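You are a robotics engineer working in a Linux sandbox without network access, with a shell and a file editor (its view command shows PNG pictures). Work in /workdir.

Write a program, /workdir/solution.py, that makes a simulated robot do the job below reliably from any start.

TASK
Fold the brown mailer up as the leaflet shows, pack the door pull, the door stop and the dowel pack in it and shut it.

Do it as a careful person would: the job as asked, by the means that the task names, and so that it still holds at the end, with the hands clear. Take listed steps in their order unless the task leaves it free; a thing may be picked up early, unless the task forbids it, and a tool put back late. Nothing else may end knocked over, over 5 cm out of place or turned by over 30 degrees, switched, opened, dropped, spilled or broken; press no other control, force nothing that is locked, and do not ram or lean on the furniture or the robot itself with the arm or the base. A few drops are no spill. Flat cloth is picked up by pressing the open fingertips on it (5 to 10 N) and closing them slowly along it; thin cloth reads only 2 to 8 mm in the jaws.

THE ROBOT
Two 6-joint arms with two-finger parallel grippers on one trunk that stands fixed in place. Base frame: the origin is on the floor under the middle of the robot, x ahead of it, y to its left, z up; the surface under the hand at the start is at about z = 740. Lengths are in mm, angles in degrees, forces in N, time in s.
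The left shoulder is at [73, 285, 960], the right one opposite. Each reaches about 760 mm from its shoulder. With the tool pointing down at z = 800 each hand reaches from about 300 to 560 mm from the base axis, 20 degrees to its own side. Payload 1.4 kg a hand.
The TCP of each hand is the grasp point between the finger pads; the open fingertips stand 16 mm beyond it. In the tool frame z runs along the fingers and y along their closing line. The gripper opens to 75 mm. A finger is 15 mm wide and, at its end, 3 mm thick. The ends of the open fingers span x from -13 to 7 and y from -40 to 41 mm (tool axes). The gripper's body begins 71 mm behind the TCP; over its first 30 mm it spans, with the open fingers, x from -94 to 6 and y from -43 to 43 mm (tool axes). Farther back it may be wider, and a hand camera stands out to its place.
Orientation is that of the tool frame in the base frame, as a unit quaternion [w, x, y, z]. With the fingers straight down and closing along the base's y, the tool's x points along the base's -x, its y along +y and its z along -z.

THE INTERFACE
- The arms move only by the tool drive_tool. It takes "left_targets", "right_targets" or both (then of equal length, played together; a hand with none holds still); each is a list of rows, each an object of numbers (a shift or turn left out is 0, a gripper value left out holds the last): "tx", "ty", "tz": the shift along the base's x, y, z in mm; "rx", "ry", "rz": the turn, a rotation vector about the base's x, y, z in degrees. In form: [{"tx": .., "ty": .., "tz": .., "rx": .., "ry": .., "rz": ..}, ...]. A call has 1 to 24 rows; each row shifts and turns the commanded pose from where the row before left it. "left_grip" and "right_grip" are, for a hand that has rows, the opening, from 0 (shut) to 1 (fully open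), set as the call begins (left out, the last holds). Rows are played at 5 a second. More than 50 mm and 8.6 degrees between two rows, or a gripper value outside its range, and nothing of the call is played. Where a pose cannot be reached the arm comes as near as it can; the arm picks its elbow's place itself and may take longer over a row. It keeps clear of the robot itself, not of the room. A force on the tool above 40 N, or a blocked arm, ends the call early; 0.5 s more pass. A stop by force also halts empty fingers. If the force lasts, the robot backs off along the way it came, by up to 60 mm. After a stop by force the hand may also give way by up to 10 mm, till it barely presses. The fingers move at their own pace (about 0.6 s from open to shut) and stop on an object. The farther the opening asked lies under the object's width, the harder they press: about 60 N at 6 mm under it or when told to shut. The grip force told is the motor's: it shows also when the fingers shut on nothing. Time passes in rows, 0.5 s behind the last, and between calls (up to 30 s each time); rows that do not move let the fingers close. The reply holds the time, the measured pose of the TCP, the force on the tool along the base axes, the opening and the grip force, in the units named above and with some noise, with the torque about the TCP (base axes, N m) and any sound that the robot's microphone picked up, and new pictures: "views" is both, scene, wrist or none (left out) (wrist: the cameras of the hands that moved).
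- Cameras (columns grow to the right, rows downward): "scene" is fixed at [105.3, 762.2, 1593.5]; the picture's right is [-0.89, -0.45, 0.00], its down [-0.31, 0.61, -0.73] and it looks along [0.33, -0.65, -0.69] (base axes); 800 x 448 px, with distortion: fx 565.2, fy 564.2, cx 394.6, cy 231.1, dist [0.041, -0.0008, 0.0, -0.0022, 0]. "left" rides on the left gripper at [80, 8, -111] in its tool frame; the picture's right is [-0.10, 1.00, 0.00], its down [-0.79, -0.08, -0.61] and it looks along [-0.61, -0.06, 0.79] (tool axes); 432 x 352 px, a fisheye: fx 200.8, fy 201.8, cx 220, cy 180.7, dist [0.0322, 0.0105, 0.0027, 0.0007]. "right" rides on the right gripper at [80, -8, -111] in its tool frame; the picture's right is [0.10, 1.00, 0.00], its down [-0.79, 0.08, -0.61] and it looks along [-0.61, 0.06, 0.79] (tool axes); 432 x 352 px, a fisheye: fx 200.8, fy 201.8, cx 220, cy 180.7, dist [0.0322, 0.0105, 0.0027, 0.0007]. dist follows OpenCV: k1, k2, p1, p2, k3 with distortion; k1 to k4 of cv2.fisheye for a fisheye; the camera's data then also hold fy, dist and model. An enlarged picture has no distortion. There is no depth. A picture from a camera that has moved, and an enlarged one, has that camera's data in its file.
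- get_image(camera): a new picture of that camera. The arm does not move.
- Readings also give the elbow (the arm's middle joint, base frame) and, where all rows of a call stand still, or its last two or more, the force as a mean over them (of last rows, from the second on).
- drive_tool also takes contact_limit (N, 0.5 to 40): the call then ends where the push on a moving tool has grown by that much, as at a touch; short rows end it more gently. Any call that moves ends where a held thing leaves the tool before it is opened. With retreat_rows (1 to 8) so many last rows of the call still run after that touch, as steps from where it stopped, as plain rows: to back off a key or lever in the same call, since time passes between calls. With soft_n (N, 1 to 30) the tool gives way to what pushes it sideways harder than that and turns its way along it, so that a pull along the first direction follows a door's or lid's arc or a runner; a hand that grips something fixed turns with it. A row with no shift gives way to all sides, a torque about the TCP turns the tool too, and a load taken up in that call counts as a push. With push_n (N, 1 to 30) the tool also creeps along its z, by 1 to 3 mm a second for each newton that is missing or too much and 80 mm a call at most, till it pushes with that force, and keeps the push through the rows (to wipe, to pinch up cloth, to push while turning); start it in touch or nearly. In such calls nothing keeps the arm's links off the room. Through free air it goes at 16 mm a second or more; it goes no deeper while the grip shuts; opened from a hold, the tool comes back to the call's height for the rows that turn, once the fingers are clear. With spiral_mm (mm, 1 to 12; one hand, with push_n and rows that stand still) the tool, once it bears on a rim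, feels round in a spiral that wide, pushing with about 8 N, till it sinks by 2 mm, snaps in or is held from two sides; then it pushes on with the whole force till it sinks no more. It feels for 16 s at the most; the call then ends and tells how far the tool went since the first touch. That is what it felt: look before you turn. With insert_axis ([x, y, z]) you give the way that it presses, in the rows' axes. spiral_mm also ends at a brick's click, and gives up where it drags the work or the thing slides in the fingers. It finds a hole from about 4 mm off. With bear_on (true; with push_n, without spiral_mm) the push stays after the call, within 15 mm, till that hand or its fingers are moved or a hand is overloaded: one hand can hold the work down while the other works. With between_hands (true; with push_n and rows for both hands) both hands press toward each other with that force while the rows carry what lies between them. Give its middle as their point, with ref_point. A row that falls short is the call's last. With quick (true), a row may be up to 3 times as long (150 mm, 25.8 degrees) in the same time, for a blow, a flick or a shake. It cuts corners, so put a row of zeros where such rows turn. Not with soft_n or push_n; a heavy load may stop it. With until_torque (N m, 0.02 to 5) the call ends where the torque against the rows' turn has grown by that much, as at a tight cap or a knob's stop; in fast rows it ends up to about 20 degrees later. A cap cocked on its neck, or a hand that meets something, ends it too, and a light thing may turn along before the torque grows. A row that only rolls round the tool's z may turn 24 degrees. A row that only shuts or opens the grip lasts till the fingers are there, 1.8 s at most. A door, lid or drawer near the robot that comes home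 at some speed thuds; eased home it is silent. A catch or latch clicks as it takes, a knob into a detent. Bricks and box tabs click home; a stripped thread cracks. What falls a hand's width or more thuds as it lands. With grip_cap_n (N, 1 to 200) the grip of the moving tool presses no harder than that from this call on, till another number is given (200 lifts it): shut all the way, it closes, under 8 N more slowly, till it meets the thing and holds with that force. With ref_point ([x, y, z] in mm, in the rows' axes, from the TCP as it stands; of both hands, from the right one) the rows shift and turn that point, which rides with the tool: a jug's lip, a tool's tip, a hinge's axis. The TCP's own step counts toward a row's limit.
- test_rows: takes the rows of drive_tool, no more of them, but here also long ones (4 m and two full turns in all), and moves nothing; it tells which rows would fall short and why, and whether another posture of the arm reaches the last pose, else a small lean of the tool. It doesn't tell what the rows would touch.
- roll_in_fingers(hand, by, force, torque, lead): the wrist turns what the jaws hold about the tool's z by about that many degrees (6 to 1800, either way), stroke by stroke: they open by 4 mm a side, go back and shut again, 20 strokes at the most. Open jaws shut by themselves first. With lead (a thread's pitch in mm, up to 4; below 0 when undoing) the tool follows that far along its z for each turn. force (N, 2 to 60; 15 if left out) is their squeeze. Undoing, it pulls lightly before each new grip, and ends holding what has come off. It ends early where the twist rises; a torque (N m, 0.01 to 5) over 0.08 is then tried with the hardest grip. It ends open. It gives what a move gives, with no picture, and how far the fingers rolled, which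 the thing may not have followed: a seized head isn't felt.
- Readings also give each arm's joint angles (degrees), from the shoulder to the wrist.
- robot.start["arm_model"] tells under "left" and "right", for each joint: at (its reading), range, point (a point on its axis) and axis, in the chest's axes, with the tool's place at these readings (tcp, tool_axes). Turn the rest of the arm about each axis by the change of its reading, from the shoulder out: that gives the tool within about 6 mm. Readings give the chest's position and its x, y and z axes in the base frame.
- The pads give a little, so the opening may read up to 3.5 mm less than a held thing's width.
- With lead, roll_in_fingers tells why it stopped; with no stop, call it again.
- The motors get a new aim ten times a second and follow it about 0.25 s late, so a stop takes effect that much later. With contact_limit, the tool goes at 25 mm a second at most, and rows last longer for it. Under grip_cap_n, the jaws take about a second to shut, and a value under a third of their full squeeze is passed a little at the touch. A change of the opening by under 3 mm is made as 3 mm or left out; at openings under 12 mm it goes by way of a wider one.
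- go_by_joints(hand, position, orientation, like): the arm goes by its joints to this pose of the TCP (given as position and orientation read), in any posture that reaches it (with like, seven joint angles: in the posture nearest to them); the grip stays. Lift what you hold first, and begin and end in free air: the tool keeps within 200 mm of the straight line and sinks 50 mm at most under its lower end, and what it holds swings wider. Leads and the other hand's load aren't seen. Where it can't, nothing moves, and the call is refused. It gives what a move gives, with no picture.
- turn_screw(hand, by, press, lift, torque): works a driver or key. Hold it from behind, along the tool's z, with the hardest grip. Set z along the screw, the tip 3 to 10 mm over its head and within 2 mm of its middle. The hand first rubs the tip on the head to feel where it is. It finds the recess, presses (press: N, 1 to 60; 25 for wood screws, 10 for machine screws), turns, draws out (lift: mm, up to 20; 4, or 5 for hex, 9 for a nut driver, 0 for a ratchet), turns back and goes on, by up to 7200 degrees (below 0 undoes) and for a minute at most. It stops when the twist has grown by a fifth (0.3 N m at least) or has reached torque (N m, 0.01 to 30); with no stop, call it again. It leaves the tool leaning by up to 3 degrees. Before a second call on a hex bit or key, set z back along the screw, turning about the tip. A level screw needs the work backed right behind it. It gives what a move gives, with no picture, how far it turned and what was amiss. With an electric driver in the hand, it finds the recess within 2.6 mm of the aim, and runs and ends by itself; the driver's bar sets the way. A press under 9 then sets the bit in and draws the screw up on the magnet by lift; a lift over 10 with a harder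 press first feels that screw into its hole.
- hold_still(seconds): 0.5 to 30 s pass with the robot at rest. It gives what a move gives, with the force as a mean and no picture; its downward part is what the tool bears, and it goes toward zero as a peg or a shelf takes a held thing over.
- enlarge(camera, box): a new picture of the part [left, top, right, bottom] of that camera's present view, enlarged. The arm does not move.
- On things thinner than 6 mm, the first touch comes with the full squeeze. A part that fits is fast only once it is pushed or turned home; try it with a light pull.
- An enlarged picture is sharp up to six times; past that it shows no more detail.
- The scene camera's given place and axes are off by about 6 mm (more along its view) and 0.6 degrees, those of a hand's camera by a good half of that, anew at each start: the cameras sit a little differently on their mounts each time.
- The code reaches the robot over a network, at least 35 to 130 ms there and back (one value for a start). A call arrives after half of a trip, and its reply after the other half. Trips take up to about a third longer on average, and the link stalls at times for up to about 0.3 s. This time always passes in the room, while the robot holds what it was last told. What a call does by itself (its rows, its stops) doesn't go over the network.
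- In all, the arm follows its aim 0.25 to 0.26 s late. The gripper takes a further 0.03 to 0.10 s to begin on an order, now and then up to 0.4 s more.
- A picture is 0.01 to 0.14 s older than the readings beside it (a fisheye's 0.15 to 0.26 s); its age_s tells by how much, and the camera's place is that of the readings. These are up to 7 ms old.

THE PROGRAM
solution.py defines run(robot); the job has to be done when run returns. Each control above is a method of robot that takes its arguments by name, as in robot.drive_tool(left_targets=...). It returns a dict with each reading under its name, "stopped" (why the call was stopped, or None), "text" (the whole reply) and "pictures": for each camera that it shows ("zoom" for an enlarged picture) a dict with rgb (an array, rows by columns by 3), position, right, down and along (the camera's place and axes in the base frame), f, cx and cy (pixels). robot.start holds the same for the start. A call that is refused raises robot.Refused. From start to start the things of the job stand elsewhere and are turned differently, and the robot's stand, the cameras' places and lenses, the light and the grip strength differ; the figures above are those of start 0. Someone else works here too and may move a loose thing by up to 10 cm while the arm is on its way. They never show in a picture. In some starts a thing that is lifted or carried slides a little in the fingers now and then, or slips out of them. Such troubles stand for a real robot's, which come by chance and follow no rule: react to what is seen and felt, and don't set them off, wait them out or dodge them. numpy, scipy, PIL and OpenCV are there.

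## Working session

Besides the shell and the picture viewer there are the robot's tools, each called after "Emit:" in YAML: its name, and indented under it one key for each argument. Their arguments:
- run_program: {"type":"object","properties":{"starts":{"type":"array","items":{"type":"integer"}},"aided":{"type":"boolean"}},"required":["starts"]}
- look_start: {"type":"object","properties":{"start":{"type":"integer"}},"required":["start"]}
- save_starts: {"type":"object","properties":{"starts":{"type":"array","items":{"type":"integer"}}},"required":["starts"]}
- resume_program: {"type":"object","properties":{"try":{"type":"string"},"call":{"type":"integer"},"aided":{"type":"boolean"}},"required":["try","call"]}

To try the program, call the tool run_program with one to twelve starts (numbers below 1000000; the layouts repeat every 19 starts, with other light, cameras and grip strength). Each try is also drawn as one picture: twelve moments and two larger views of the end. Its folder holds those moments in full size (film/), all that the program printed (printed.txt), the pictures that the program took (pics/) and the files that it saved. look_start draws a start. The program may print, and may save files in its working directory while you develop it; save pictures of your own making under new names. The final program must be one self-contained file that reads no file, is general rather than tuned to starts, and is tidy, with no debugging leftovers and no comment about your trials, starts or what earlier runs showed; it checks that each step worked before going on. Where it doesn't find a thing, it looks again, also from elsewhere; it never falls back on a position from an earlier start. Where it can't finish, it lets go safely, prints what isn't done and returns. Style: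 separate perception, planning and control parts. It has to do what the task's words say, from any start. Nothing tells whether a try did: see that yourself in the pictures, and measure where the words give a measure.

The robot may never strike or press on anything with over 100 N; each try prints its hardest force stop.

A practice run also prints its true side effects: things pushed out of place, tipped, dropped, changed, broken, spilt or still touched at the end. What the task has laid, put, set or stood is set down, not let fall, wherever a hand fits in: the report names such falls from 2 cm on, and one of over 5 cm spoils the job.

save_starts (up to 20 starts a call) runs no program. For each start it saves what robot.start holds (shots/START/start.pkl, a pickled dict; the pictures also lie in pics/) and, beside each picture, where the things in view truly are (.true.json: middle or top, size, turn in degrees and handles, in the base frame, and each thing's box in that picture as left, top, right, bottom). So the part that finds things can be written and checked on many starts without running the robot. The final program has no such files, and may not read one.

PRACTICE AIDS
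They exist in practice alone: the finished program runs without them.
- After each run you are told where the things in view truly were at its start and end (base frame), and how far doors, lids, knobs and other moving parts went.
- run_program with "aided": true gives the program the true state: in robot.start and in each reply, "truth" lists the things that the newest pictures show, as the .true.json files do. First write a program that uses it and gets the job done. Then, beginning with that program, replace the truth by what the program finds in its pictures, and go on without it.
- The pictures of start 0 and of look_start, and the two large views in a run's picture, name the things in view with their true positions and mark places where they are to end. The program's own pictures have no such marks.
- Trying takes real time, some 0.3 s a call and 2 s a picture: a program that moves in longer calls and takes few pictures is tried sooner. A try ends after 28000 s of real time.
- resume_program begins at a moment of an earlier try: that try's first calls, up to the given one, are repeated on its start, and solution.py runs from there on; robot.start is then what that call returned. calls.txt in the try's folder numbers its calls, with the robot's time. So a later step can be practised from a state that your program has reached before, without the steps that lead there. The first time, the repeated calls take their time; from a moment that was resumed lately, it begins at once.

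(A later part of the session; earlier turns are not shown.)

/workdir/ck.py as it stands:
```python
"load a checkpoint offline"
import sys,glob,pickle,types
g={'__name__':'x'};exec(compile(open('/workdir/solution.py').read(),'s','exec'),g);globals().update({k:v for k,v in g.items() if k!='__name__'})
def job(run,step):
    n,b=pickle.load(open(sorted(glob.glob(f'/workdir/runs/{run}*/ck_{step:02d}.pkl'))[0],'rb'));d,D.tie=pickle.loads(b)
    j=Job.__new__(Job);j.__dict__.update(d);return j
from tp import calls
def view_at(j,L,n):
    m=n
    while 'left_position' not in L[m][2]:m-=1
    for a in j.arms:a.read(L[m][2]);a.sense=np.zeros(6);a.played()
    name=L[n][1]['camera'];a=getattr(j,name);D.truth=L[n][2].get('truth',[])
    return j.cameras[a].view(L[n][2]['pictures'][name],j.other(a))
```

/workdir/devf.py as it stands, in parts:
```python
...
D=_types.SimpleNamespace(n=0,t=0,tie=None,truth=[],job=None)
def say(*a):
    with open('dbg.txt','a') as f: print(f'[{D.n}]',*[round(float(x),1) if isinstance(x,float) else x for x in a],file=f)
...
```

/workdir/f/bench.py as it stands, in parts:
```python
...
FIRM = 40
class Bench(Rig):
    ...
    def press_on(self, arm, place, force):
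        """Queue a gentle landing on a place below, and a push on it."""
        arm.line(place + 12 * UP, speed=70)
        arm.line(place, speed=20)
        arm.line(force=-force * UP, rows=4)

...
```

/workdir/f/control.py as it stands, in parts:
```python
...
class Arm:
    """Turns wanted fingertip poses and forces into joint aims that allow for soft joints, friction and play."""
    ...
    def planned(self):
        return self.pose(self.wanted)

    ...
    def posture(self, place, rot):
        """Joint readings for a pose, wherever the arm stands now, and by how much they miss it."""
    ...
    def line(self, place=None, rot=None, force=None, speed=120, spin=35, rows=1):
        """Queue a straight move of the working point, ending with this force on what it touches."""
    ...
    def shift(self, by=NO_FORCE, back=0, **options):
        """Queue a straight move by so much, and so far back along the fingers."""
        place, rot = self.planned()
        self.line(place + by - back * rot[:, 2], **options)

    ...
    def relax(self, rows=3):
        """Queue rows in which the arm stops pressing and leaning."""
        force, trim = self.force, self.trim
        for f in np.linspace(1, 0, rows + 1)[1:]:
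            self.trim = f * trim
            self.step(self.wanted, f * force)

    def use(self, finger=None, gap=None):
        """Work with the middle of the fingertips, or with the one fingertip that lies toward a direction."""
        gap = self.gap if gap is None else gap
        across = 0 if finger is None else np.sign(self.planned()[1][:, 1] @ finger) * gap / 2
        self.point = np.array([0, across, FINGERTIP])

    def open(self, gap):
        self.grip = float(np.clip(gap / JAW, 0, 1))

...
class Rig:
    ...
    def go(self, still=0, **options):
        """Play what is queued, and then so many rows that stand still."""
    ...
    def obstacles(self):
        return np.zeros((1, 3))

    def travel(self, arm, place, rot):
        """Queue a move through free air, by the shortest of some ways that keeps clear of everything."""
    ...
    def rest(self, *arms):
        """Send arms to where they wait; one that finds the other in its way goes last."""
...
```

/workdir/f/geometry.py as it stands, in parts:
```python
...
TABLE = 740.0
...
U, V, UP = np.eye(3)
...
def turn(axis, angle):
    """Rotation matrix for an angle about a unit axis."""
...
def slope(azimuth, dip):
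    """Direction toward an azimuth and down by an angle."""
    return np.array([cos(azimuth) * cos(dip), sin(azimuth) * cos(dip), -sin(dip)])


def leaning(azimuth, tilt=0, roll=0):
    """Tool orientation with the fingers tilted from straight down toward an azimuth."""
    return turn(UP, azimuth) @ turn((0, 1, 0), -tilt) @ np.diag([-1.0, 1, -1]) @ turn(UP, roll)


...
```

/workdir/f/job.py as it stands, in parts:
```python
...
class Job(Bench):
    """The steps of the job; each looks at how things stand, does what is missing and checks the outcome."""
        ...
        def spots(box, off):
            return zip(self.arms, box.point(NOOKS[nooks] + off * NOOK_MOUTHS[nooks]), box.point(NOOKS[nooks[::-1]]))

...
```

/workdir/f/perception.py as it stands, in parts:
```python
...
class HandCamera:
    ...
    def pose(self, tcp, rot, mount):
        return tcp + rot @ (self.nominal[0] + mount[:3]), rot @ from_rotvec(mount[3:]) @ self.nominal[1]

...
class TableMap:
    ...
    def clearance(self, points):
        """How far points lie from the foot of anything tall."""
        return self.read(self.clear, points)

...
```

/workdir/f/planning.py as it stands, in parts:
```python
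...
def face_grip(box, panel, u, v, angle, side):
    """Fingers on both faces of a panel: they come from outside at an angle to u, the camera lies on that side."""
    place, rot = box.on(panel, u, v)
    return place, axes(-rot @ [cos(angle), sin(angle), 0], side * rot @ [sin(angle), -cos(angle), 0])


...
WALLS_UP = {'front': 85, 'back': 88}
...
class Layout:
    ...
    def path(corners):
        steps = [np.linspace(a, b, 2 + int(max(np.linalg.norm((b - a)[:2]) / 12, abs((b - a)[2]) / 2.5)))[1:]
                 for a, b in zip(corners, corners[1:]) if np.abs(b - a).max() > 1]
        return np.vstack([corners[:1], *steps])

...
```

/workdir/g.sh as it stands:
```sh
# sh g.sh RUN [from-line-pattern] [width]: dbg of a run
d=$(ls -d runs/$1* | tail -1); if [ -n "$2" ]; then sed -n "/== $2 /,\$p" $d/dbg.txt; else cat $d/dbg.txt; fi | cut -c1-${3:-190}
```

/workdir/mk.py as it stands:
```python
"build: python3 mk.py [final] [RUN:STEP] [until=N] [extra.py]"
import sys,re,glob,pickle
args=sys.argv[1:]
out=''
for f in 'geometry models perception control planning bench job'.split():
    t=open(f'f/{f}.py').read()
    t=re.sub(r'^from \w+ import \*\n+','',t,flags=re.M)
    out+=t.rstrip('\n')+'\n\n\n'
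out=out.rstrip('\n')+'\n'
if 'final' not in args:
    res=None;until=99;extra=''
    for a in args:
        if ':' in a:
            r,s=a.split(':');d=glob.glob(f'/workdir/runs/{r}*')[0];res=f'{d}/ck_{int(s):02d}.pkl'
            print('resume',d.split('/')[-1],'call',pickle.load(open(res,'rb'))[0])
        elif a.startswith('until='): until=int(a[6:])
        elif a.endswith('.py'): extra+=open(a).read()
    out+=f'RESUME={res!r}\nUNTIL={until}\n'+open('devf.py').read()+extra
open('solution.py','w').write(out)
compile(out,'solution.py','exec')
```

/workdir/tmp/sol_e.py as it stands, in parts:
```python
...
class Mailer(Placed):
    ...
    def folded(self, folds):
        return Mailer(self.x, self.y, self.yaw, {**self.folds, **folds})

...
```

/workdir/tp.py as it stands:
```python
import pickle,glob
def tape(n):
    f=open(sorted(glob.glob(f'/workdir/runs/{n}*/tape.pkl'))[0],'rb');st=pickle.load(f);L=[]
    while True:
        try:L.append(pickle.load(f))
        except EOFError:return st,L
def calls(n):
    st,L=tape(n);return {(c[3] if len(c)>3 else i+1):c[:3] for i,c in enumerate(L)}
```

```bash
cd /workdir; cat > e1.py <<'E'
def _exp(s,*a):
    s.rest(*s.arms);a=s.left;a.open(0);s.go(still=3,grip_cap_n=FIRM)
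    for r0,lean in ((470,18),(540,34)):
      for side,roll in ((0,0),(12,0),(24,0),(0,80)):
        az=-4;way=slope(az,0);p=a.base+r0*way
        rot=turn(way,-side)@leaning(az,lean,roll)
        a.use();s.travel(a,p+50*UP,rot);s.press_on(a,p,3);s.go()
        out=[]
        for k in range(1,4):
            a.line(p+20*k*way,force=2*way-3*UP,speed=50)
            reply=s.go(still=1)
            out.append(f'{(a.pose()[0]-a.planned()[0])@way:.0f}/{a.pose()[0][2]-TABLE:.1f}/{D.F}')
        say(r0,lean,side,roll,*out)
        a.relax();a.shift(40*UP);s.go()
    raise SystemExit
_rd=Arm.read
def _rd2(s,r):
    _rd(s,r)
    if s.name=='left':D.F=np.round(r['left_wrist_force'])
Arm.read=_rd2
Job.slide_blank=_exp
MAXSET=0
E
python3 mk.py 091_start21:5 until=5 e1.py; python3 - <<'E'
import sys;sys.path.insert(0,'/workdir')
from ck import *
j=job('091_start21',5)
for r in (470,540,600):
    p=j.left.base+r*slope(-4,0);print(p,j.table.clearance(p[None]),np.linalg.norm(j.obstacles()[:,:2]-p[:2],axis=1).min())
E
```

```text
resume 091_start21 call 108
[528.9 267.2 740. ] [26.1] 26.23851039830678
[598.7 262.3 740. ] [0.] 43.766014481216146
[658.5 258.1 740. ] [0.] 103.5862180190088
```

```bash
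cd /workdir; sed -i "s/a=s.left;a.open/a=s.right;a.open/; s/az=-4/az=0/; s/s.name=='left':D.F=np.round(r\['left_wrist_force'\])/s.name=='right':D.F=np.round(r['right_wrist_force'])/" e1.py; python3 mk.py 091_start21:5 until=5 e1.py
```

```text
resume 091_start21 call 108
```

Emit:
resume_program:
  try: "091_start21"
  call: 108
  aided: false

```text
start 21: the program ran to its end; ended at 341 s after 45 calls; force stops 0; side effects: none; picture: runs/093_start21/film.png
truly, at the start (base frame, mm): brown mailer middle [381.0, -34.0, 741.0], turned 21.0 degrees; door pull middle [468.0, 334.0, 748.0], turned 106.0 degrees; brown mailer inside top [380.0, -30.0, 743.0], turned 21.0 degrees; door stop middle [218.0, -373.0, 748.0], turned -53.0 degrees; dowel pack middle [570.0, -373.0, 748.0], turned -101.0 degrees; brown mailer left front ear middle [293.0, -175.0, 741.0], turned to -0.0 degrees (shut 90.0, open 0.0); brown mailer front wall middle [418.0, -128.0, 741.0], turned to 0.0 degrees (shut 90.0, open 0.0); brown mailer left outer wall middle [246.0, -87.0, 741.0], turned to 0.0 degrees (shut 90.0, open 0.0); brown mailer left wall top middle [209.0, -102.0, 741.0], turned to 0.0 degrees (shut 90.0, open 0.0); brown mailer left inner wall middle [172.0, -116.0, 741.0], turned to 0.0 degrees (shut 90.0, open 0.0); brown mailer tuck flap middle [274.0, 240.0, 741.0], turned to -0.0 degrees (shut 90.0, open 0.0); leaflet middle [652.0, 355.0, 873.0], turned -91.0 degrees; brown mailer left back ear middle [220.0, 9.0, 741.0], turned to 0.0 degrees (shut 90.0, open 0.0); brown mailer right front ear middle [542.0, -78.0, 741.0], turned to -0.0 degrees (shut 90.0, open 0.0); brown mailer right lid wing middle [424.0, 197.0, 741.0], turned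 to 0.0 degrees (shut 90.0, open 0.0); brown mailer back wall middle [344.0, 60.0, 741.0], turned to -0.0 degrees (shut 90.0, open 0.0)
truly, at the end (base frame, mm): brown mailer middle [381.0, -34.0, 741.0], turned 21.0 degrees; door pull middle [390.0, 456.0, 748.0], turned -5.0 degrees; brown mailer inside top [380.0, -30.0, 743.0], turned 21.0 degrees; door stop middle [218.0, -373.0, 748.0], turned -53.0 degrees; dowel pack middle [478.0, -487.0, 748.0], turned -25.0 degrees; brown mailer right front ear middle [542.0, -78.0, 741.0], turned to -0.0 degrees (shut 90.0, open 0.0); offcut middle [690.0, -571.0, 752.0], turned -92.0 degrees; offcut middle [775.0, -570.0, 751.0], turned -94.0 degrees; brown mailer front wall middle [418.0, -128.0, 741.0], turned to 0.0 degrees (shut 90.0, open 0.0); brown mailer tuck flap middle [274.0, 240.0, 741.0], turned to -0.0 degrees (shut 90.0, open 0.0); brown mailer right wall top middle [553.0, 33.0, 741.0], turned to 0.0 degrees (shut 90.0, open 0.0); brown mailer right outer wall middle [516.0, 19.0, 741.0], turned to 0.0 degrees (shut 90.0, open 0.0); brown mailer right inner wall middle [590.0, 47.0, 741.0], turned to 0.0 degrees (shut 90.0, open 0.0); brown mailer left front ear middle [293.0, -175.0, 741.0], turned to -0.0 degrees (shut 90.0, open 0.0); brown mailer right lid wing middle [424.0, 197.0, 741.0], turned to 0.0 degrees (shut 90.0, open 0.0); brown mailer lid middle [308.0, 152.0, 741.0], turned to -0.0 degrees (shut 90.0, open 0.0)
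truly, parts that move: brown mailer left front ear turns from 90 (shut) to 0 (open) degrees: -0 at the start, -0 to -0 on the way, -0 at the end; brown mailer front wall turns from 90 (shut) to 0 (open) degrees: 0 at the start, 0 to 0 on the way, 0 at the end; brown mailer left outer wall turns from 90 (shut) to 0 (open) degrees: 0 at the start, 0 to 0 on the way, 0 at the end; brown mailer left wall top turns from 90 (shut) to 0 (open) degrees: 0 at the start, 0 to 0 on the way, 0 at the end; brown mailer left inner wall turns from 90 (shut) to 0 (open) degrees: 0 at the start, 0 to 0 on the way, 0 at the end; brown mailer tuck flap turns from 90 (shut) to 0 (open) degrees: -0 at the start, -0 to -0 on the way, -0 at the end; brown mailer left back ear turns from 90 (shut) to 0 (open) degrees: 0 at the start, 0 to 0 on the way, 0 at the end; brown mailer right front ear turns from 90 (shut) to 0 (open) degrees: -0 at the start, -0 to -0 on the way, -0 at the end
```

```bash
cd /workdir; sh g.sh 093 | cut -c1-170
```

```text
[108] == 5 slide the mailer into reach  t=0 cpu=0
[114] 470 18 0 0 -18/1.5/[-9. -2.  7.] -35/0.6/[-11.  -1.   9.] -45/0.4/[-11.  -0.   8.]
[119] 470 18 12 0 -18/1.5/[-9.  2.  8.] -32/1.2/[-10.   1.   8.] -38/1.1/[-11.  -1.   6.]
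[124] 470 18 24 0 -16/2.0/[-8.  0.  7.] -24/1.9/[-11.   0.   8.] -29/1.9/[-10.   1.   7.]
[130] 470 18 0 80 -18/0.4/[-10.  -1.  10.] -37/-0.4/[-12.  -1.  12.] -54/-0.6/[-15.  -2.  13.]
[136] 540 34 0 0 -18/3.2/[-12.   0.  10.] -34/2.6/[-15.  -1.  14.] -43/2.3/[-17.  -1.  13.]
[141] 540 34 12 0 -14/3.8/[-12.   1.   8.] -26/3.3/[-14.   0.  11.] -35/2.9/[-14.   1.  14.]
[146] 540 34 24 0 -14/3.9/[-11.   1.   9.] -24/3.3/[-14.   3.  11.] -26/3.6/[-13.   1.  11.]
[152] 540 34 0 80 -4/2.5/[-8. -2.  7.] -4/2.6/[-9. -1.  8.] -3/2.6/[-9. -1.  6.]
[153] cut short
```

```bash
cd /workdir; cat > t_s.py <<'E'
from ck import *
for s in (30,29,19,32):
    j=job(f'091_start{s}',10);a=j.left;a.use();b=j.box;g=j.layout.spots['walls']
    print(s,round(b.x),round(b.y),round(b.yaw),round(b.folds['front']),'spot',g.x,g.y,g.yaw)
    for bb in (b,g.folded(WALLS_UP)):
      for lean in (38,28):
        p,r=face_grip(bb,'front',-55,-112,-90-lean,1)
        print('  ',lean,*[f'{d}: {a.posture(p-d*r[:,2],r)[1]:.0f} {a.posture(p-d*r[:,2],r)[0]}' for d in (0,35,55)])
E
python3 t_s.py
```

```text
30 441 -50 218 79 spot 430 -55 -136
   38 0: 17 [  22.4   52.4   72.9   65.9   51.8 -118. ] 35: 25 [  20.4   51.2   68.5   71.5   52.7 -118. ] 55: 29 [  19.2   50.9   65.3   75.1   53.2 -118. ]
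   28 0: 0 [  24.3   47.9   79.1   59.8   58.8 -117.5] 35: 5 [  22.6   45.7   75.8   65.6   59.3 -118. ] 55: 9 [  21.7   44.7   73.3   69.    59.7 -118. ]
   38 0: 0 [  23.7   53.3   71.2   69.3   51.4 -113.5] 35: 0 [  21.    53.3   64.9   77.6   51.9 -116.7] 55: 1 [  19.6   53.6   60.7   82.3   52.3 -118. ]
   28 0: 0 [  27.4   47.9   78.4   60.8   60.3 -106.7] 35: 0 [  25.2   46.3   73.9   68.    60.4 -109.1] 55: 0 [  24.    45.8   70.7   72.4   60.5 -110.5]
29 475 -75 210 79 spot 430 -85 -136
   38 0: 48 [  27.8   68.    40.7   74.9   54.8 -118. ] 35: 55 [  25.9   71.6   27.3   84.8   55.5 -118. ] 55: 59 [  24.8   72.    23.    88.    55.8 -118. ]
   28 0: 31 [  29.6   61.4   51.7   66.5   61.8 -118. ] 35: 37 [  28.    61.1   45.4   73.3   62.4 -118. ] 55: 41 [  27.2   61.7   40.2   77.9   62.7 -118. ]
   38 0: 0 [  30.    56.7   63.    66.4   51.5 -112.8] 35: 0 [  27.4   56.8   56.6   74.7   52.  -116.1] 55: 0 [  25.9   57.4   52.    79.9   52.3 -117.9]
   28 0: 0 [  33.6   51.6   69.9   58.6   60.7 -106.4] 35: 0 [  31.5   50.1   65.4   65.7   60.8 -108.9] 55: 0 [  30.3   49.6   62.2   70.    60.9 -110.2]
19 411 -44 -137 81 spot 400 -55 -136
   38 0: 0 [  22.2   44.8   86.7   62.3   51.8 -117.3] 35: 7 [  20.    42.7   83.4   68.2   52.7 -118. ] 55: 12 [  18.8   41.8   81.2   71.4   53.3 -118. ]
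   28 0: 0 [  26.2   39.4   93.5   53.5   60.7 -109.8] 35: 0 [  23.8   36.9   90.1   60.8   60.8 -112.6] 55: 0 [  22.4   35.9   87.6   65.1   60.8 -114.2]
   38 0: 0 [  25.    46.5   83.2   65.1   52.6 -112.6] 35: 0 [  22.2   45.7   78.    73.2   53.1 -116.1] 55: 0 [  20.6   45.6   74.4   78.    53.4 -118. ]
   28 0: 0 [  29.    41.7   88.9   57.7   61.7 -105.8] 35: 0 [  26.7   39.6   85.    65.    61.8 -108.3] 55: 0 [  25.4   38.8   82.2   69.3   61.9 -109.8]
32 383 -51 -134 80 spot 385 -70 -130
   38 0: 0 [  28.6   37.4   99.3   45.5   51.6 -112.1] 35: 0 [  25.3   35.4   95.7   53.8   51.8 -116.4] 55: 2 [  23.7   34.3   93.4   58.1   52.1 -118. ]
   28 0: 0 [  33.    33.   103.9   38.8   61.3 -104.9] 35: 0 [  30.4   29.6  101.3   46.2   61.1 -107.9] 55: 0 [  28.9   28.1   99.4   50.6   61.  -109.6]
   38 0: 0 [  32.    40.5   92.9   47.8   52.4 -102.9] 35: 0 [  28.9   38.6   89.3   55.8   52.5 -106.8] 55: 0 [  27.2   37.9   86.8   60.5   52.6 -109. ]
   28 0: 0 [ 36.3  37.5  95.5  43.9  62.4 -96.8] 35: 0 [ 33.9  34.5  92.7  51.   62.3 -99.6] 55: 0 [  32.5   33.1   90.6   55.2   62.2 -101.1]
```

```bash
cd /workdir && wc -l f/*.py devf.py mk.py && cat f/job.py
```

```text
   214 f/bench.py
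   361 f/control.py
   136 f/geometry.py
   657 f/job.py
   205 f/models.py
   601 f/perception.py
   517 f/planning.py
   129 devf.py
    20 mk.py
  2840 total
from bench import *

TRIES = 4


class Job(Bench):
    """The steps of the job; each looks at how things stand, does what is missing and checks the outcome."""

    def __init__(self, robot):
        super().__init__(robot)
        self.layout = self.holder = self.stop_side = None

    def steps(self):
        """What is to be done, how, and the panels that are worked on."""
        left, right = self.arms
        steps = [('find the mailer', self.calibrate, []), ('look over the table', self.look_round, [])]
        steps += [(f'move the {name} out of the way', partial(self.clear_away, name), []) for name in WARES]
        steps += [('slide the mailer into reach', self.slide_blank, []),
                  ('lift the front wall', partial(self.lift_wall, 'front'), ['front']),
                  ('lift the back wall', partial(self.lift_wall, 'back'), ['back', 'base+back']),
                  ('fold the back wall up', self.fold_back_wall, ['back', 'base+back']),
                  ('fold the front wall up', self.fold_front_wall, ['front'])]
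        steps += [(f'fold the {arm.name} {wall} ear in', partial(self.fold_ear, arm, wall), [f'{arm.name} {wall} ear'])
                  for arm in (right, left) for wall in ('back', 'front')]
        for arm in (left, right):
            panels = [f'{arm.name} {panel}' for panel in ('outer', 'top', 'inner')]
            steps += [(f'roll the {arm.name} side wall over and click it home', partial(self.fold_side, arm), panels)]
        steps += [(f'pack the {name}', partial(self.pack, name), []) for name in WARES]
        return steps + [('shut the lid', self.close_box, ['lid', 'tuck', 'left wing', 'right wing'])]

    def attempt(self, step, panels):
        """Try a step a few times; gives what went wrong in the end, or None."""
        for _ in range(TRIES):
            try:
                return step()
            except Setback as setback:
                trouble = str(setback)
                self.recover(panels)
        return trouble

    def recover(self, panels):
        """Free both hands and forget what was believed about the mailer's looser parts."""
        for arm in self.arms:
            arm.cancel()
        arms = sorted(self.arms, key=lambda arm: arm is self.holder)
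        self.holder = None
        for move, arm in product((self.back_away, self.rest), arms):
            try:
                move(arm)
            except Setback:
                arm.cancel()
        if self.box:
            self.expect(shift=25)
            self.doubt({**dict.fromkeys(self.loose(), 25), **dict.fromkeys(panels, 90)})

    def look_round(self):
        views = self.survey(self.arms)
        self.table = TableMap(views, self.box)
        for name in WARES:
            self.wares.update((name, ware) for ware in self.candidates(views, name)[:1])
        for name in WARES.keys() - self.wares.keys():
            self.locate(name)
        self.layout = Layout(self.table, *self.arms)

    def ground(self):
        """The ground that the work still needs."""
        if self.locked:
            return self.box.cloud()
        path = slide_path(self.box, self.layout.spots['walls'], self.arms, self.table)
        nooks = [box.point(NOOKS + 35 * NOOK_MOUTHS) for box in path[::2] if len(path) > 3]
        return np.vstack([self.layout.ground, *nooks, *(box.cloud()[::3] for box in path[::2])])

    def in_the_way(self, ware):
        return cKDTree(self.ground()[:, :2]).query(ware.cloud()[:, :2])[0].min() < 18

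    def clear_away(self, name):
        if name not in self.wares or self.in_the_way(self.wares[name]):
            ware = self.within_reach(name)
            if self.in_the_way(ware):
                self.park(ware)

    def within_reach(self, name):
        """Find a ware, and draw it nearer with a fingertip if it lies too far off to be gripped well."""
        ware = self.locate(name)
        arm, others = self.nearer(ware), self.obstacles(but=name)
        far = np.linalg.norm(ware.origin - arm.base) > 520
        shift = far and Transfer(arm, ware, [(0, ware)], cKDTree(others)).taking > 8 and drawn_in(ware, arm, others)
        if not isinstance(shift, np.ndarray):
            return ware
        place = ware.point(ware.grip + (ware.height + 4) * UP)
        arm.open(15)
        self.travel(arm, place + 40 * UP, leaning(heading(place - arm.base), 40))
        self.press_on(arm, place, 4)
        arm.line(place + shift, force=2.2 * unit(shift) - 4 * UP, speed=60)
        self.go(still=1)
        arm.relax(2)
        arm.shift(60 * UP)
        self.go()
        self.wares[name] = ware.at(*(ware.origin + shift)[:2], ware.yaw)
        return self.locate(name)

    def park(self, ware):
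        arm, others = self.nearer(ware), self.obstacles(but=ware.name)
        goals = parked(ware, arm, self.ground(), others, self.table)
        self.transfer(arm, ware, Transfer(arm, ware, goals, cKDTree(others)))

    def pack(self, name):
        self.let_go_of_wall()
        self.inspect(self.right)
        for _ in range(2):
            ware = self.within_reach(name)
            arm, goals = self.nearer(ware), [(0, goal) for goal in packed(ware, self.box, self.stop_side)]
            way = Transfer(arm, ware, goals, cKDTree(self.obstacles(but=name)), (0, 6, -6, 12, -12, 17, -17, 22, -22))
            if way.cost < 45:
                break
            self.park(ware)
        self.transfer(arm, ware, way)
        del self.wares[name]
        if name == 'door stop':
            self.stop_side = np.sign(self.box.local(way.goal.origin)[0])

    def transfer(self, arm, ware, way):
        """Take a ware and set it down; if it cannot be brought to its goal, put it back."""
        require(way.cost < 150, f'the {ware.name} cannot be reached')
        ware = self.take(arm, ware, way)
        try:
            self.set_down(arm, way.goal, way, way.put_lean)
        except Setback:
            self.wares[ware.name] = ware
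            arm.cancel()
            if self.holds(arm, ware):
                self.put_back(arm, ware, way)
            raise
        finally:
            arm.cargo = arm.cargo[:0]

    def put_back(self, arm, ware, way):
        """Return a ware to where it lay, or else lower it till it rests on whatever is below."""
        try:
            self.back_away(arm)
            self.set_down(arm, ware, way, way.lean)
        except Setback:
            arm.cancel()
            if self.holds(arm, ware):
                arm.shift((TABLE + 10 - arm.planned()[0][2]) * UP, speed=30)
                self.go(still=2)

    def take(self, arm, ware, way):
        """Look at a ware once more from right above, grip it and lift it; gives where it lay."""
        gap = opening(ware, way.lean)
        place, rot = ware_grip(ware, way.end, way.tilt, way.lean, gap)
        arm.open(gap)
        self.travel(arm, place + 50 * UP, rot)
        self.go(still=3)
        seen = next(iter(self.candidates([self.shoot(arm)], ware.name, ware)), ware)
        self.wares[ware.name], spin = seen, wrap(seen.yaw - ware.yaw, 180)
        require(np.linalg.norm(seen.origin - ware.origin) < 22 and abs(spin) < 15, f'the {ware.name} has been moved')
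        ware = ware.at(seen.x, seen.y, ware.yaw + spin)
        place, rot = ware_grip(ware, way.end, way.tilt, way.lean, gap)
        arm.line(place + 25 * UP, rot, speed=60)
        self.settle(arm)
        arm.line(place, speed=30)
        self.go(still=1)
        arm.open(0)
        self.go(still=8, grip_cap_n=ware.squeeze)
        require(self.holds(arm, ware), f'the fingers missed the {ware.name}')
        held = ware.at(ware.x, ware.y, ware.yaw, TABLE + 35)
        arm.line(place + 15 * UP, speed=40)
        arm.line(*ware_grip(held, way.end, way.tilt), speed=70)
        self.go(still=2)
        require(self.holds(arm, ware), f'the {ware.name} slipped out of the fingers')
        del self.wares[ware.name]
        points = (held.cloud()[::3] - 8 * UP - arm.chain.pose(arm.wanted)[0]) @ arm.planned()[1]
        arm.cargo = np.c_[points, np.full(len(points), 8)]
        return ware

    @staticmethod
    def holds(arm, ware):
        return abs(arm.gap - ware.width) < 0.25 * ware.width + 4

    def set_down(self, arm, ware, way, lean):
        place, rot = ware_release(ware, way.end, way.tilt, lean)
        back = unit(UP - 0.25 * rot[:, 2] * [1, 1, 0])
        above = place + back * (35 if ware.origin[2] == TABLE else 100)
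        self.travel(arm, above, rot)
        self.settle(arm)
        arm.line(place + 22 * back, speed=70)
        arm.line(place - UP, speed=25)
        arm.line(force=-2 * UP, rows=2)
        self.go(still=1)
        require(self.holds(arm, ware), f'the {ware.name} slipped out of the fingers')
        require(arm.pose()[0][2] < place[2] + 22, f'the {ware.name} does not go down')
        self.wares[ware.name] = ware
        arm.relax(2)
        arm.open(min(JAW, arm.gap + 8))
        self.go(still=4)
        arm.cargo = arm.cargo[:0]
        arm.line(place + 25 * back, speed=50)
        arm.line(above + 15 * UP, speed=90)
        self.go()

    def slide_blank(self, tolerance=24):
        """Slide the blank to its spot, stroke by stroke, between two fingertips that stand on the table."""
        goal = self.layout.spots['walls']
        for _ in range(8):
            self.rest(self.left)
            box = self.inspect(self.right)
            if box.apart(goal) < tolerance:
                return
            self.stroke(*plan_stroke(slide_path(box, goal, self.arms, self.table), self.arms, self.table))
        raise Setback('the mailer does not follow the fingers')

    def stroke(self, nooks, path):
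        def spots(box, off):
            return zip(self.arms, box.point(NOOKS[nooks] + off * NOOK_MOUTHS[nooks]), box.point(NOOKS[nooks[::-1]]))

        for arm, place, _ in list(spots(self.box, 18))[::-1]:
            arm.open(0)
            self.travel(arm, place + 70 * UP, pressing(arm, place))
            self.go(grip_cap_n=FIRM)
        box = self.glance(self.right)
        for arm, place, _ in spots(box, 18):
            self.press_on(arm, place, 3)
        self.go()
        for arm, place, facing in spots(box, 0):
            arm.line(place, force=3.5 * unit(facing - place) - 3 * UP, speed=25)
        self.go()
        for before, after in zip(path, path[1:]):
            for (arm, place, facing), (_, last, _) in zip(spots(after, 0), spots(before, 0)):
                arm.row(place, pressing(arm, place), 2 * unit(place - last) + 2 * unit(facing - place) - 3 * UP)
        self.go(still=2)
        self.box = path[-1]
        self.expect(shift=30)
        for arm, place, _ in spots(self.box, 5):
            arm.line(place, force=NO_FORCE, rows=3)
            arm.shift(90 * UP)
        self.go()

    def lift_wall(self, wall):
        """Crease a flat wall so that it stands a little open, and a finger gets under it."""
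        arm, least = self.right, {'front': 17, 'back': 11}[wall]
        self.slide_blank(50)
        box = self.inspect(arm, wall)
        if box.folds[wall] >= least:
            return
        pinch = wall_pinch(box, wall, self.table)
        arm.use()
        arm.open(JAW)
        self.travel(arm, pinch.pose(box, -9)[0] + 70 * UP, pinch.tool(box, -9))
        box = self.glance(arm)
        edge, out = box.point((*pinch.edge, 0)), box.rot @ pinch.outward
        arm.use(out, JAW)
        arm.line(edge + pinch.slack * out + 10 * UP, pinch.tool(box, -9), speed=70)
        self.settle(arm)
        arm.line(edge + pinch.slack * out - UP, speed=20)
        arm.line(force=-3 * UP, rows=2)
        self.go(still=1)
        arm.line(edge - 3 * out - UP, force=-3 * UP - 3 * out, speed=15)
        self.go(still=1)
        crease = edge + out * ((arm.pose()[0] - edge) @ out - JAW) + UP
        arm.use(-out, JAW)
        arm.line(crease, pinch.tool(box, -5), NO_FORCE, rows=3)
        arm.press(-21 * UP)
        self.go(still=1)
        arm.open(pinch.shut)
        self.go(still=5, grip_cap_n=14)
        arm.use(-out)
        arm.line(crease, pinch.tool(box, Pinch.TILT), spin=20)
        self.go(still=15)
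        arm.open(JAW)
        self.go(still=2)
        arm.relax()
        arm.line(crease + 30 * UP)
        arm.line(crease + 110 * UP, pinch.tool(box, 10), spin=45)
        self.go()
        if wall == 'front':
            self.expect({'front': 25}, 27, 25)
        else:
            self.expect({'base': 0, 'back': 0}, 0, 25)
            self.doubt({'back': 35, 'base+back': 35, 'right back ear': 15})
        require(self.inspect(arm, wall).folds[wall] >= least, f'the {wall} wall did not stay lifted')

    def sweep(self, arm, push, box, start, end, like=None):
        """Queue a push that turns a panel, or the way back from it; a hand that holds the front wall answers it."""
        for angle in np.linspace(start, end, 1 + int(abs(end - start) / (5 if end > start else 8)))[1:]:
            place, rot, force = push.at(box, angle, like and max(like, angle))
            arm.line(place, rot, force * (1 if end > start else 0.3))
            while self.holder and len(self.holder.queue) < len(arm.queue):
                self.holder.brace(-arm.force, place)

    def fold_back_wall(self):
        left, right = self.arms
        if self.inspect(right).folds['back'] >= 76:
            return
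        for wall, least in (('front', 10), ('back', 8)):
            if self.box.folds[wall] < least:
                self.lift_wall(wall)
        self.slide_blank(70)
        box = self.box
        start = box.folds['back']
        place, rot, _ = BACK_PUSH.at(box.folded({'base': 0}), start)
        right.use()
        right.open(0)
        self.travel(right, place + 120 * UP + 70 * box.rot @ U, rot)
        self.go(grip_cap_n=FIRM)
        left.open(0)
        self.travel(left, base_hold(box, 'back')[0] + 130 * UP, base_hold(box, 'back')[1])
        self.press_on(left, base_hold(self.glance(left), 'back')[0], 14)
        self.go()
        self.box = self.box.folded({'base': 0})
        self.expect({'back': start}, 10, 25)
        self.doubts.pop('base+back', None)
        box = self.glance(right, 45)
        start = box.folds['back']
        place, rot, _ = BACK_PUSH.at(box, start)
        right.line(place + 70 * box.rot @ U, rot)
        right.line(place, speed=60)
        self.sweep(right, BACK_PUSH, box, start, 127)
        self.go(still=1)
        left.relax()
        for shift in RETREAT:
            left.line(base_hold(box, 'back')[0] + box.rot @ shift)
        self.go()
        for angle, force in ((135, 3), (143, 7), (149, 12), (154, 16)):
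            place, rot, into = BACK_PUSH.at(box, angle)
            right.line(place, rot, force * unit(unit(into) - 2 * UP), rows=3)
        self.go(still=5)
        for _ in range(6):
            right.stiffen()
            right.brace()
            self.go(still=3)
        right.line(*BACK_PUSH.at(box, 140), rows=4)
        self.sweep(right, BACK_PUSH, box, 140, 70, like=110)
        right.shift(box.rot @ (120, 40, 60), force=NO_FORCE)
        self.go()
        self.expect({'back': 86}, 25, 20)
        self.doubt({'left back ear': 30, 'right back ear': 30})
        require(self.inspect(right, 'back').folds['back'] >= 76, 'the back wall did not stay up')

    def fold_front_wall(self):
        left, right = self.arms
        box = self.inspect(right)
        if box.folds['front'] >= 70:
            return
        start = box.folds['front'] - 6
        place, rot, _ = FRONT_PUSH.at(box, start)
        place[2] = max(place[2], TABLE + 5)
        left.use()
        left.open(0)
        self.travel(left, place + box.rot @ (-15, -35, 0), rot)
        self.go(grip_cap_n=FIRM)
        right.use()
        right.open(0)
        self.travel(right, box.point((55, -5, 70)), base_hold(box, 'front')[1])
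        box = self.glance(right)
        self.press_on(right, base_hold(box, 'front')[0], 15)
        self.go()
        left.line(place, speed=50)
        self.sweep(left, FRONT_PUSH, box, max(start, 17), 149)
        self.go(still=1)
        self.wait(7)
        self.sweep(left, FRONT_PUSH, box, 149, 70)
        left.shift(box.rot @ (-20, -30, 70), force=NO_FORCE)
        self.go()
        right.relax()
        right.line(box.point((45, 10, 40)))
        right.line(box.point((70, -25, 105)))
        self.go()
        self.expect({'front': 82}, 25)
        self.rest(right)
        require(self.inspect(left, 'front').folds['front'] >= 70, 'the front wall did not stay up')

    def hold_wall(self, arm, spot):
        """Have an arm grip the front wall, take the mailer to a spot by it and hold it down there."""
        if self.holder is not arm:
            self.let_go_of_wall()
            self.rest(self.other(arm))
            self.approach(arm, *wall_grip(self.inspect(arm), arm), 40)
            arm.line(*wall_grip(self.glance(arm), arm), speed=60)
            self.go(still=1)
            self.holder = arm
            self.nip([arm], FIRM)
        goal = self.layout.spots[spot].folded({**self.box.folds, 'front': 90 if self.locked else 86})
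        arm.relax(2)
        self.lead({arm: 'front'}, goal, 4 + int(self.box.apart(goal) / 8))
        self.settle(arm)
        arm.line(force=-9 * UP, rows=3)
        arm.brace()
        self.go()

    def let_go_of_wall(self):
        if self.holder:
            arm, self.holder = self.holder, None
            self.release(arm, 40, 60)
            self.go()
            self.expect()

    def fold_ear(self, arm, wall):
        push = ear_push(arm, wall)
        self.hold_wall(self.other(arm), f'{arm.name} back ear' if wall == 'back' else f'{arm.name} side')
        box = self.inspect(arm, push.panel)
        if box.folds[push.panel] >= 68:
            return
        start = box.folds[push.panel] - 14
        self.approach(arm, *push.at(box, start)[:2], 0, 35)
        self.go(grip_cap_n=FIRM)
        arm.line(*push.at(box, start)[:2], speed=60)
        self.settle(arm, 4)
        self.sweep(arm, push, box, start, 142)
        self.go(still=1)
        self.wait(6)
        self.sweep(arm, push, box, 142, 70, like=90)
        arm.shift(Half(box, arm.side).way(50, 0, 60), force=NO_FORCE)
        self.holder.brace()
        self.go()
        self.expect({push.panel: 84}, 25)
        if not self.locked:
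            self.doubt({'back': 20})
        require(self.inspect(arm, push.panel).folds[push.panel] >= 68, 'the ear did not stay in')

    def right_back_wall(self, arm):
        """Set the back wall upright by pressing its ear down, or the side wall would jam on that ear."""
        box, ear = self.box, f'{arm.name} back ear'
        self.approach(arm, *back_ear_grip(box, arm), 28, 50)
        arm.line(*back_ear_grip(box, arm), speed=60)
        self.go(still=1)
        self.nip([arm], 10)
        for part in np.linspace(0, 1, 8)[1:]:
            state = box.toward(box.folded({'back': 88}), part)
            state = state.folded({ear: np.interp(part, [0, 0.5], [box.folds[ear], 88])})
            arm.line(*back_ear_grip(state, arm), min(1, 2 * part) * (box.rot @ -V - 5 * UP))
        self.go(still=2)
        self.release(arm, 28, 60)
        self.go()
        self.expect({'back': 87, ear: 87}, 12)

    def rolled(self, arm):
        folds = self.inspect(arm, f'{arm.name} outer').folds
        return folds[f'{arm.name} outer'] > 70 and folds[f'{arm.name} inner'] > 60

    def fold_side(self, arm):
        if self.holder or not self.rolled(arm):
            self.roll_side(arm)
        require(self.rolled(arm), 'the side wall did not stay over')
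        self.click_side(arm)

    def roll_side(self, arm):
        """Lift the side flap with a fingertip, roll it over the ears and squeeze the double wall."""
        holder, self.clicks = self.other(arm), 0
        self.hold_wall(holder, f'{arm.name} side')
        box = self.inspect(arm, f'{arm.name} back ear')
        if not self.locked:
            self.right_back_wall(arm)
        half, level = Half(box, arm.side), holder.planned()
        arm.use()
        arm.open(0)
        self.travel(arm, half.at(290, ROLL_V, 25), roll_tool(half, 30))
        self.go(grip_cap_n=FIRM)
        tip, edge = turn(box.rot @ V, 5 * arm.side), half.at(-108, 0, 0)
        holder.line(edge + tip @ (level[0] - edge), tip @ level[1], 2 * UP, rows=5)
        arm.line(half.at(280, ROLL_V, 8), speed=40)
        self.go(still=2)
        arm.line(half.at(238, ROLL_V, 7), speed=50)
        self.go()
        holder.line(*level, NO_FORCE, rows=5)
        holder.line(force=-9 * UP, rows=2)
        holder.brace()
        opened = 0
        for u, z, dip, gap, outward, upward in ROLL_PATH:
            if gap != opened:
                self.go()
                arm.open(gap)
                self.go(still=3)
                arm.use(half.way(-1, 0, 1), gap)
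                opened = gap
            arm.line(half.at(u, ROLL_V, z), roll_tool(half, dip), half.way(outward, 0, upward), speed=50, spin=25)
        self.go(still=2)
        arm.use(half.way(-1, 0, 0), 24)
        arm.open(0)
        arm.line(half.at(100, ROLL_V, 17), force=-2 * UP, rows=4)
        self.go(still=7, grip_cap_n=20)
        arm.line(force=-10 * UP, rows=3)
        self.go(still=3)
        arm.open(0)
        self.go(still=5, grip_cap_n=4)
        arm.relax()
        arm.open(44)
        self.go(still=3)
        arm.use()
        arm.line(half.at(105, ROLL_V - 15, 105), roll_tool(half, 85), speed=80)
        self.go()
        self.expect({f'{arm.name} {panel}': angle for panel, angle in
                     (('outer', 90), ('top', 78), ('inner', 100), ('front ear', 90), ('back ear', 90))}, 8)
        self.expect({'front': 89, 'back': 89}, 5)
        self.let_go_of_wall()
        self.rest(holder)

    def click_side(self, arm):
        """Press on the top of the double wall till its two tabs have clicked into their slots."""
        for v in (-5, -35, 25):
            half = Half(self.inspect(arm, f'{arm.name} outer'), arm.side)
            arm.use()
            arm.open(0)
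            self.travel(arm, *top_press(half, v, 95))
            self.settle(arm)
            arm.line(top_press(half, v, 76)[0], speed=20)
            arm.line(force=-17 * UP, rows=5)
            self.go(still=3)
            arm.relax()
            arm.line(top_press(half, v - 10, 130)[0])
            self.go()
            if self.clicks >= 2:
                break
        require(self.clicks, 'the tabs did not click')
        folds = {name: angle for name, angle in OPEN_BOX.items() if name.startswith((arm.name, 'front', 'back'))}
        self.expect(folds)
        self.locked |= folds.keys()

    def close_box(self):
        self.rest(self.left)
        self.expect()
        self.doubt({'left wing': 25, 'right wing': 25})
        folds = self.inspect(self.right, 'lid').folds
        if folds['lid'] < 48:
            self.fold_wings()
        if folds['tuck'] < 25:
            self.carry_by_tuck()
        if not tuck_inside(self.box):
            self.fold_tuck()
        self.press_lid()

    def leave_wing(self, arm):
        self.release(arm, 22, 0)
        arm.shift(5 * UP, 27, speed=80)
        arm.shift(Half(self.box, arm.side).way(70, 0, 30), 30,
                  rot=turn(self.box.rot @ U, -12) @ arm.planned()[1], speed=80)
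        self.go()

    def fold_wings(self):
        """Fold both wings and lower the lid till they are inside; the left hand keeps hold of its wing."""
        left, right = self.arms
        box, wings = self.box, {arm: f'{arm.name} wing' for arm in self.arms}
        for arm in (right, left):
            self.approach(arm, *wing_grip(box, arm), 32)
            self.go()
        box = self.glance(left)
        for arm in self.arms:
            arm.line(*wing_grip(box, arm), speed=60)
        self.go(still=1)
        self.nip(self.arms, 20)
        self.lead(wings, box.folded(wings_at(96, box.folds['lid'])), 16, ease=False)
        self.go(still=2)
        self.lead(wings, box.folded(wings_at(96, 39)), 10, ease=False)
        self.go(still=2)
        self.lead(wings, self.layout.spots['handover'].folded({**box.folds, **wings_at(90, 40)}), 12)
        self.go(still=3)
        left.brace()
        self.go()
        self.leave_wing(right)
        self.doubt({'lid': 10, 'tuck': 20})

    def carry_by_tuck(self):
        """Take the lid by the end of its tuck, and turn the box so that the left hand can get at the tuck's side."""
        left, right = self.arms
        self.approach(right, *tuck_end_grip(self.box), 34, 45)
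        box = self.glance(right)
        right.line(*tuck_end_grip(box), speed=60)
        self.go(still=1)
        self.nip([right], 20)
        if left.gripping:
            self.leave_wing(left)
        self.lead({right: 'tuck'}, box.folded({'lid': 62, 'tuck': 0}), 8)
        self.go(still=3)
        self.lead({right: 'tuck'}, self.layout.spots['tuck'].folded({**box.folds, 'lid': 79, 'tuck': 0}), 20)
        self.go(still=3)

    def fold_tuck(self):
        """Fold the tuck by its side against a fingertip on the lid, and bring it in behind the front wall."""
        left, right = self.arms
        box = self.box
        if not right.gripping:
            self.rest(right)
        self.approach(left, *tuck_side_grip(box), 30, 45)
        if right.gripping:
            place = riding(tuck_side_grip(box), right.planned()[::-1], right.pose()[::-1])[0]
        else:
            box = self.glance(left)
            place = tuck_side_grip(box)[0]
        left.line(place - 45 * left.planned()[1][:, 2])
        self.settle(left)
        left.line(place, speed=50)
        self.go(still=2)
        self.nip([left], FIRM)
        if right.gripping:
            self.release(right, 22, 36)
            self.go()
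        left.line(*tuck_side_grip(box), rows=2)
        place, rot, into = lid_touch(box, -15, 36, 2)
        self.approach(right, place, rot, 0, 40)
        right.line(place + 8 * UP, speed=60)
        right.line(place, speed=20)
        right.line(force=3 * into, rows=3)
        self.go(still=1)
        path = tuck_path(box)
        for first, last in zip(path, path[1:]):
            rows = 9 if np.abs(last - first).max() > 12 else 6
            for i in range(1, rows + 1):
                lid, tuck, pull, hold = first + i / rows * (last - first)
                state = box.folded({'lid': lid, 'tuck': tuck})
                place, rot, into = lid_touch(state, -15, 36, 2)
                right.line(place, rot, hold * into)
                left.line(*tuck_side_grip(state), -pull * into, spin=60)
                if i % 3 == 0:
                    self.go(still=1)
                    left.stiffen()
        left.line(*tuck_side_grip(box.folded({'lid': 65, 'tuck': 101})), rows=3)
        left.relax()
        right.line(force=2 * into, rows=5)
        self.go(still=2)
        left.open(12)
        self.go(still=3)
        left.shift(back=40, speed=60)
        self.go(still=2)
        right.relax(2)
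        right.shift(back=60)
        self.go()
        self.expect({'lid': 66, 'tuck': 102}, 25, 20)

    def press_lid(self):
        left, right = self.arms
        self.rest(left)
        box = self.inspect(right, 'lid')
        require(tuck_inside(box), 'the tuck did not go in')
        start = box.folds['lid']
        self.travel(right, *lid_touch(box, 0, 100, 30)[:2])
        right.line(lid_touch(box, 0, 100, 3)[0], speed=60)
        for lid in np.linspace(start, 91, 6)[1:]:
            right.line(lid_touch(box.folded({'lid': lid}), 0, 100, 1.5)[0], force=-3 * UP, speed=40)
        right.line(force=-9 * UP, rows=3)
        self.go(still=3)
        right.relax()
        right.shift(70 * UP, speed=60)
        self.go()
        self.expect({'lid': 90, 'tuck': 90}, 30)
        require(self.inspect(right, 'lid').folds['lid'] > 84, 'the lid did not stay shut')


def run(robot):
    job = Job(robot)
    steps = job.steps()
    for i, (what, step, panels) in enumerate(steps):
        trouble = job.attempt(step, panels)
        if trouble:
            print(f'Stopped, because {trouble}. Not done: ' + '; '.join(what for what, _, _ in steps[i:]) + '.')
            return
    job.recover([])
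    print('The mailer is folded, packed and shut.')
```

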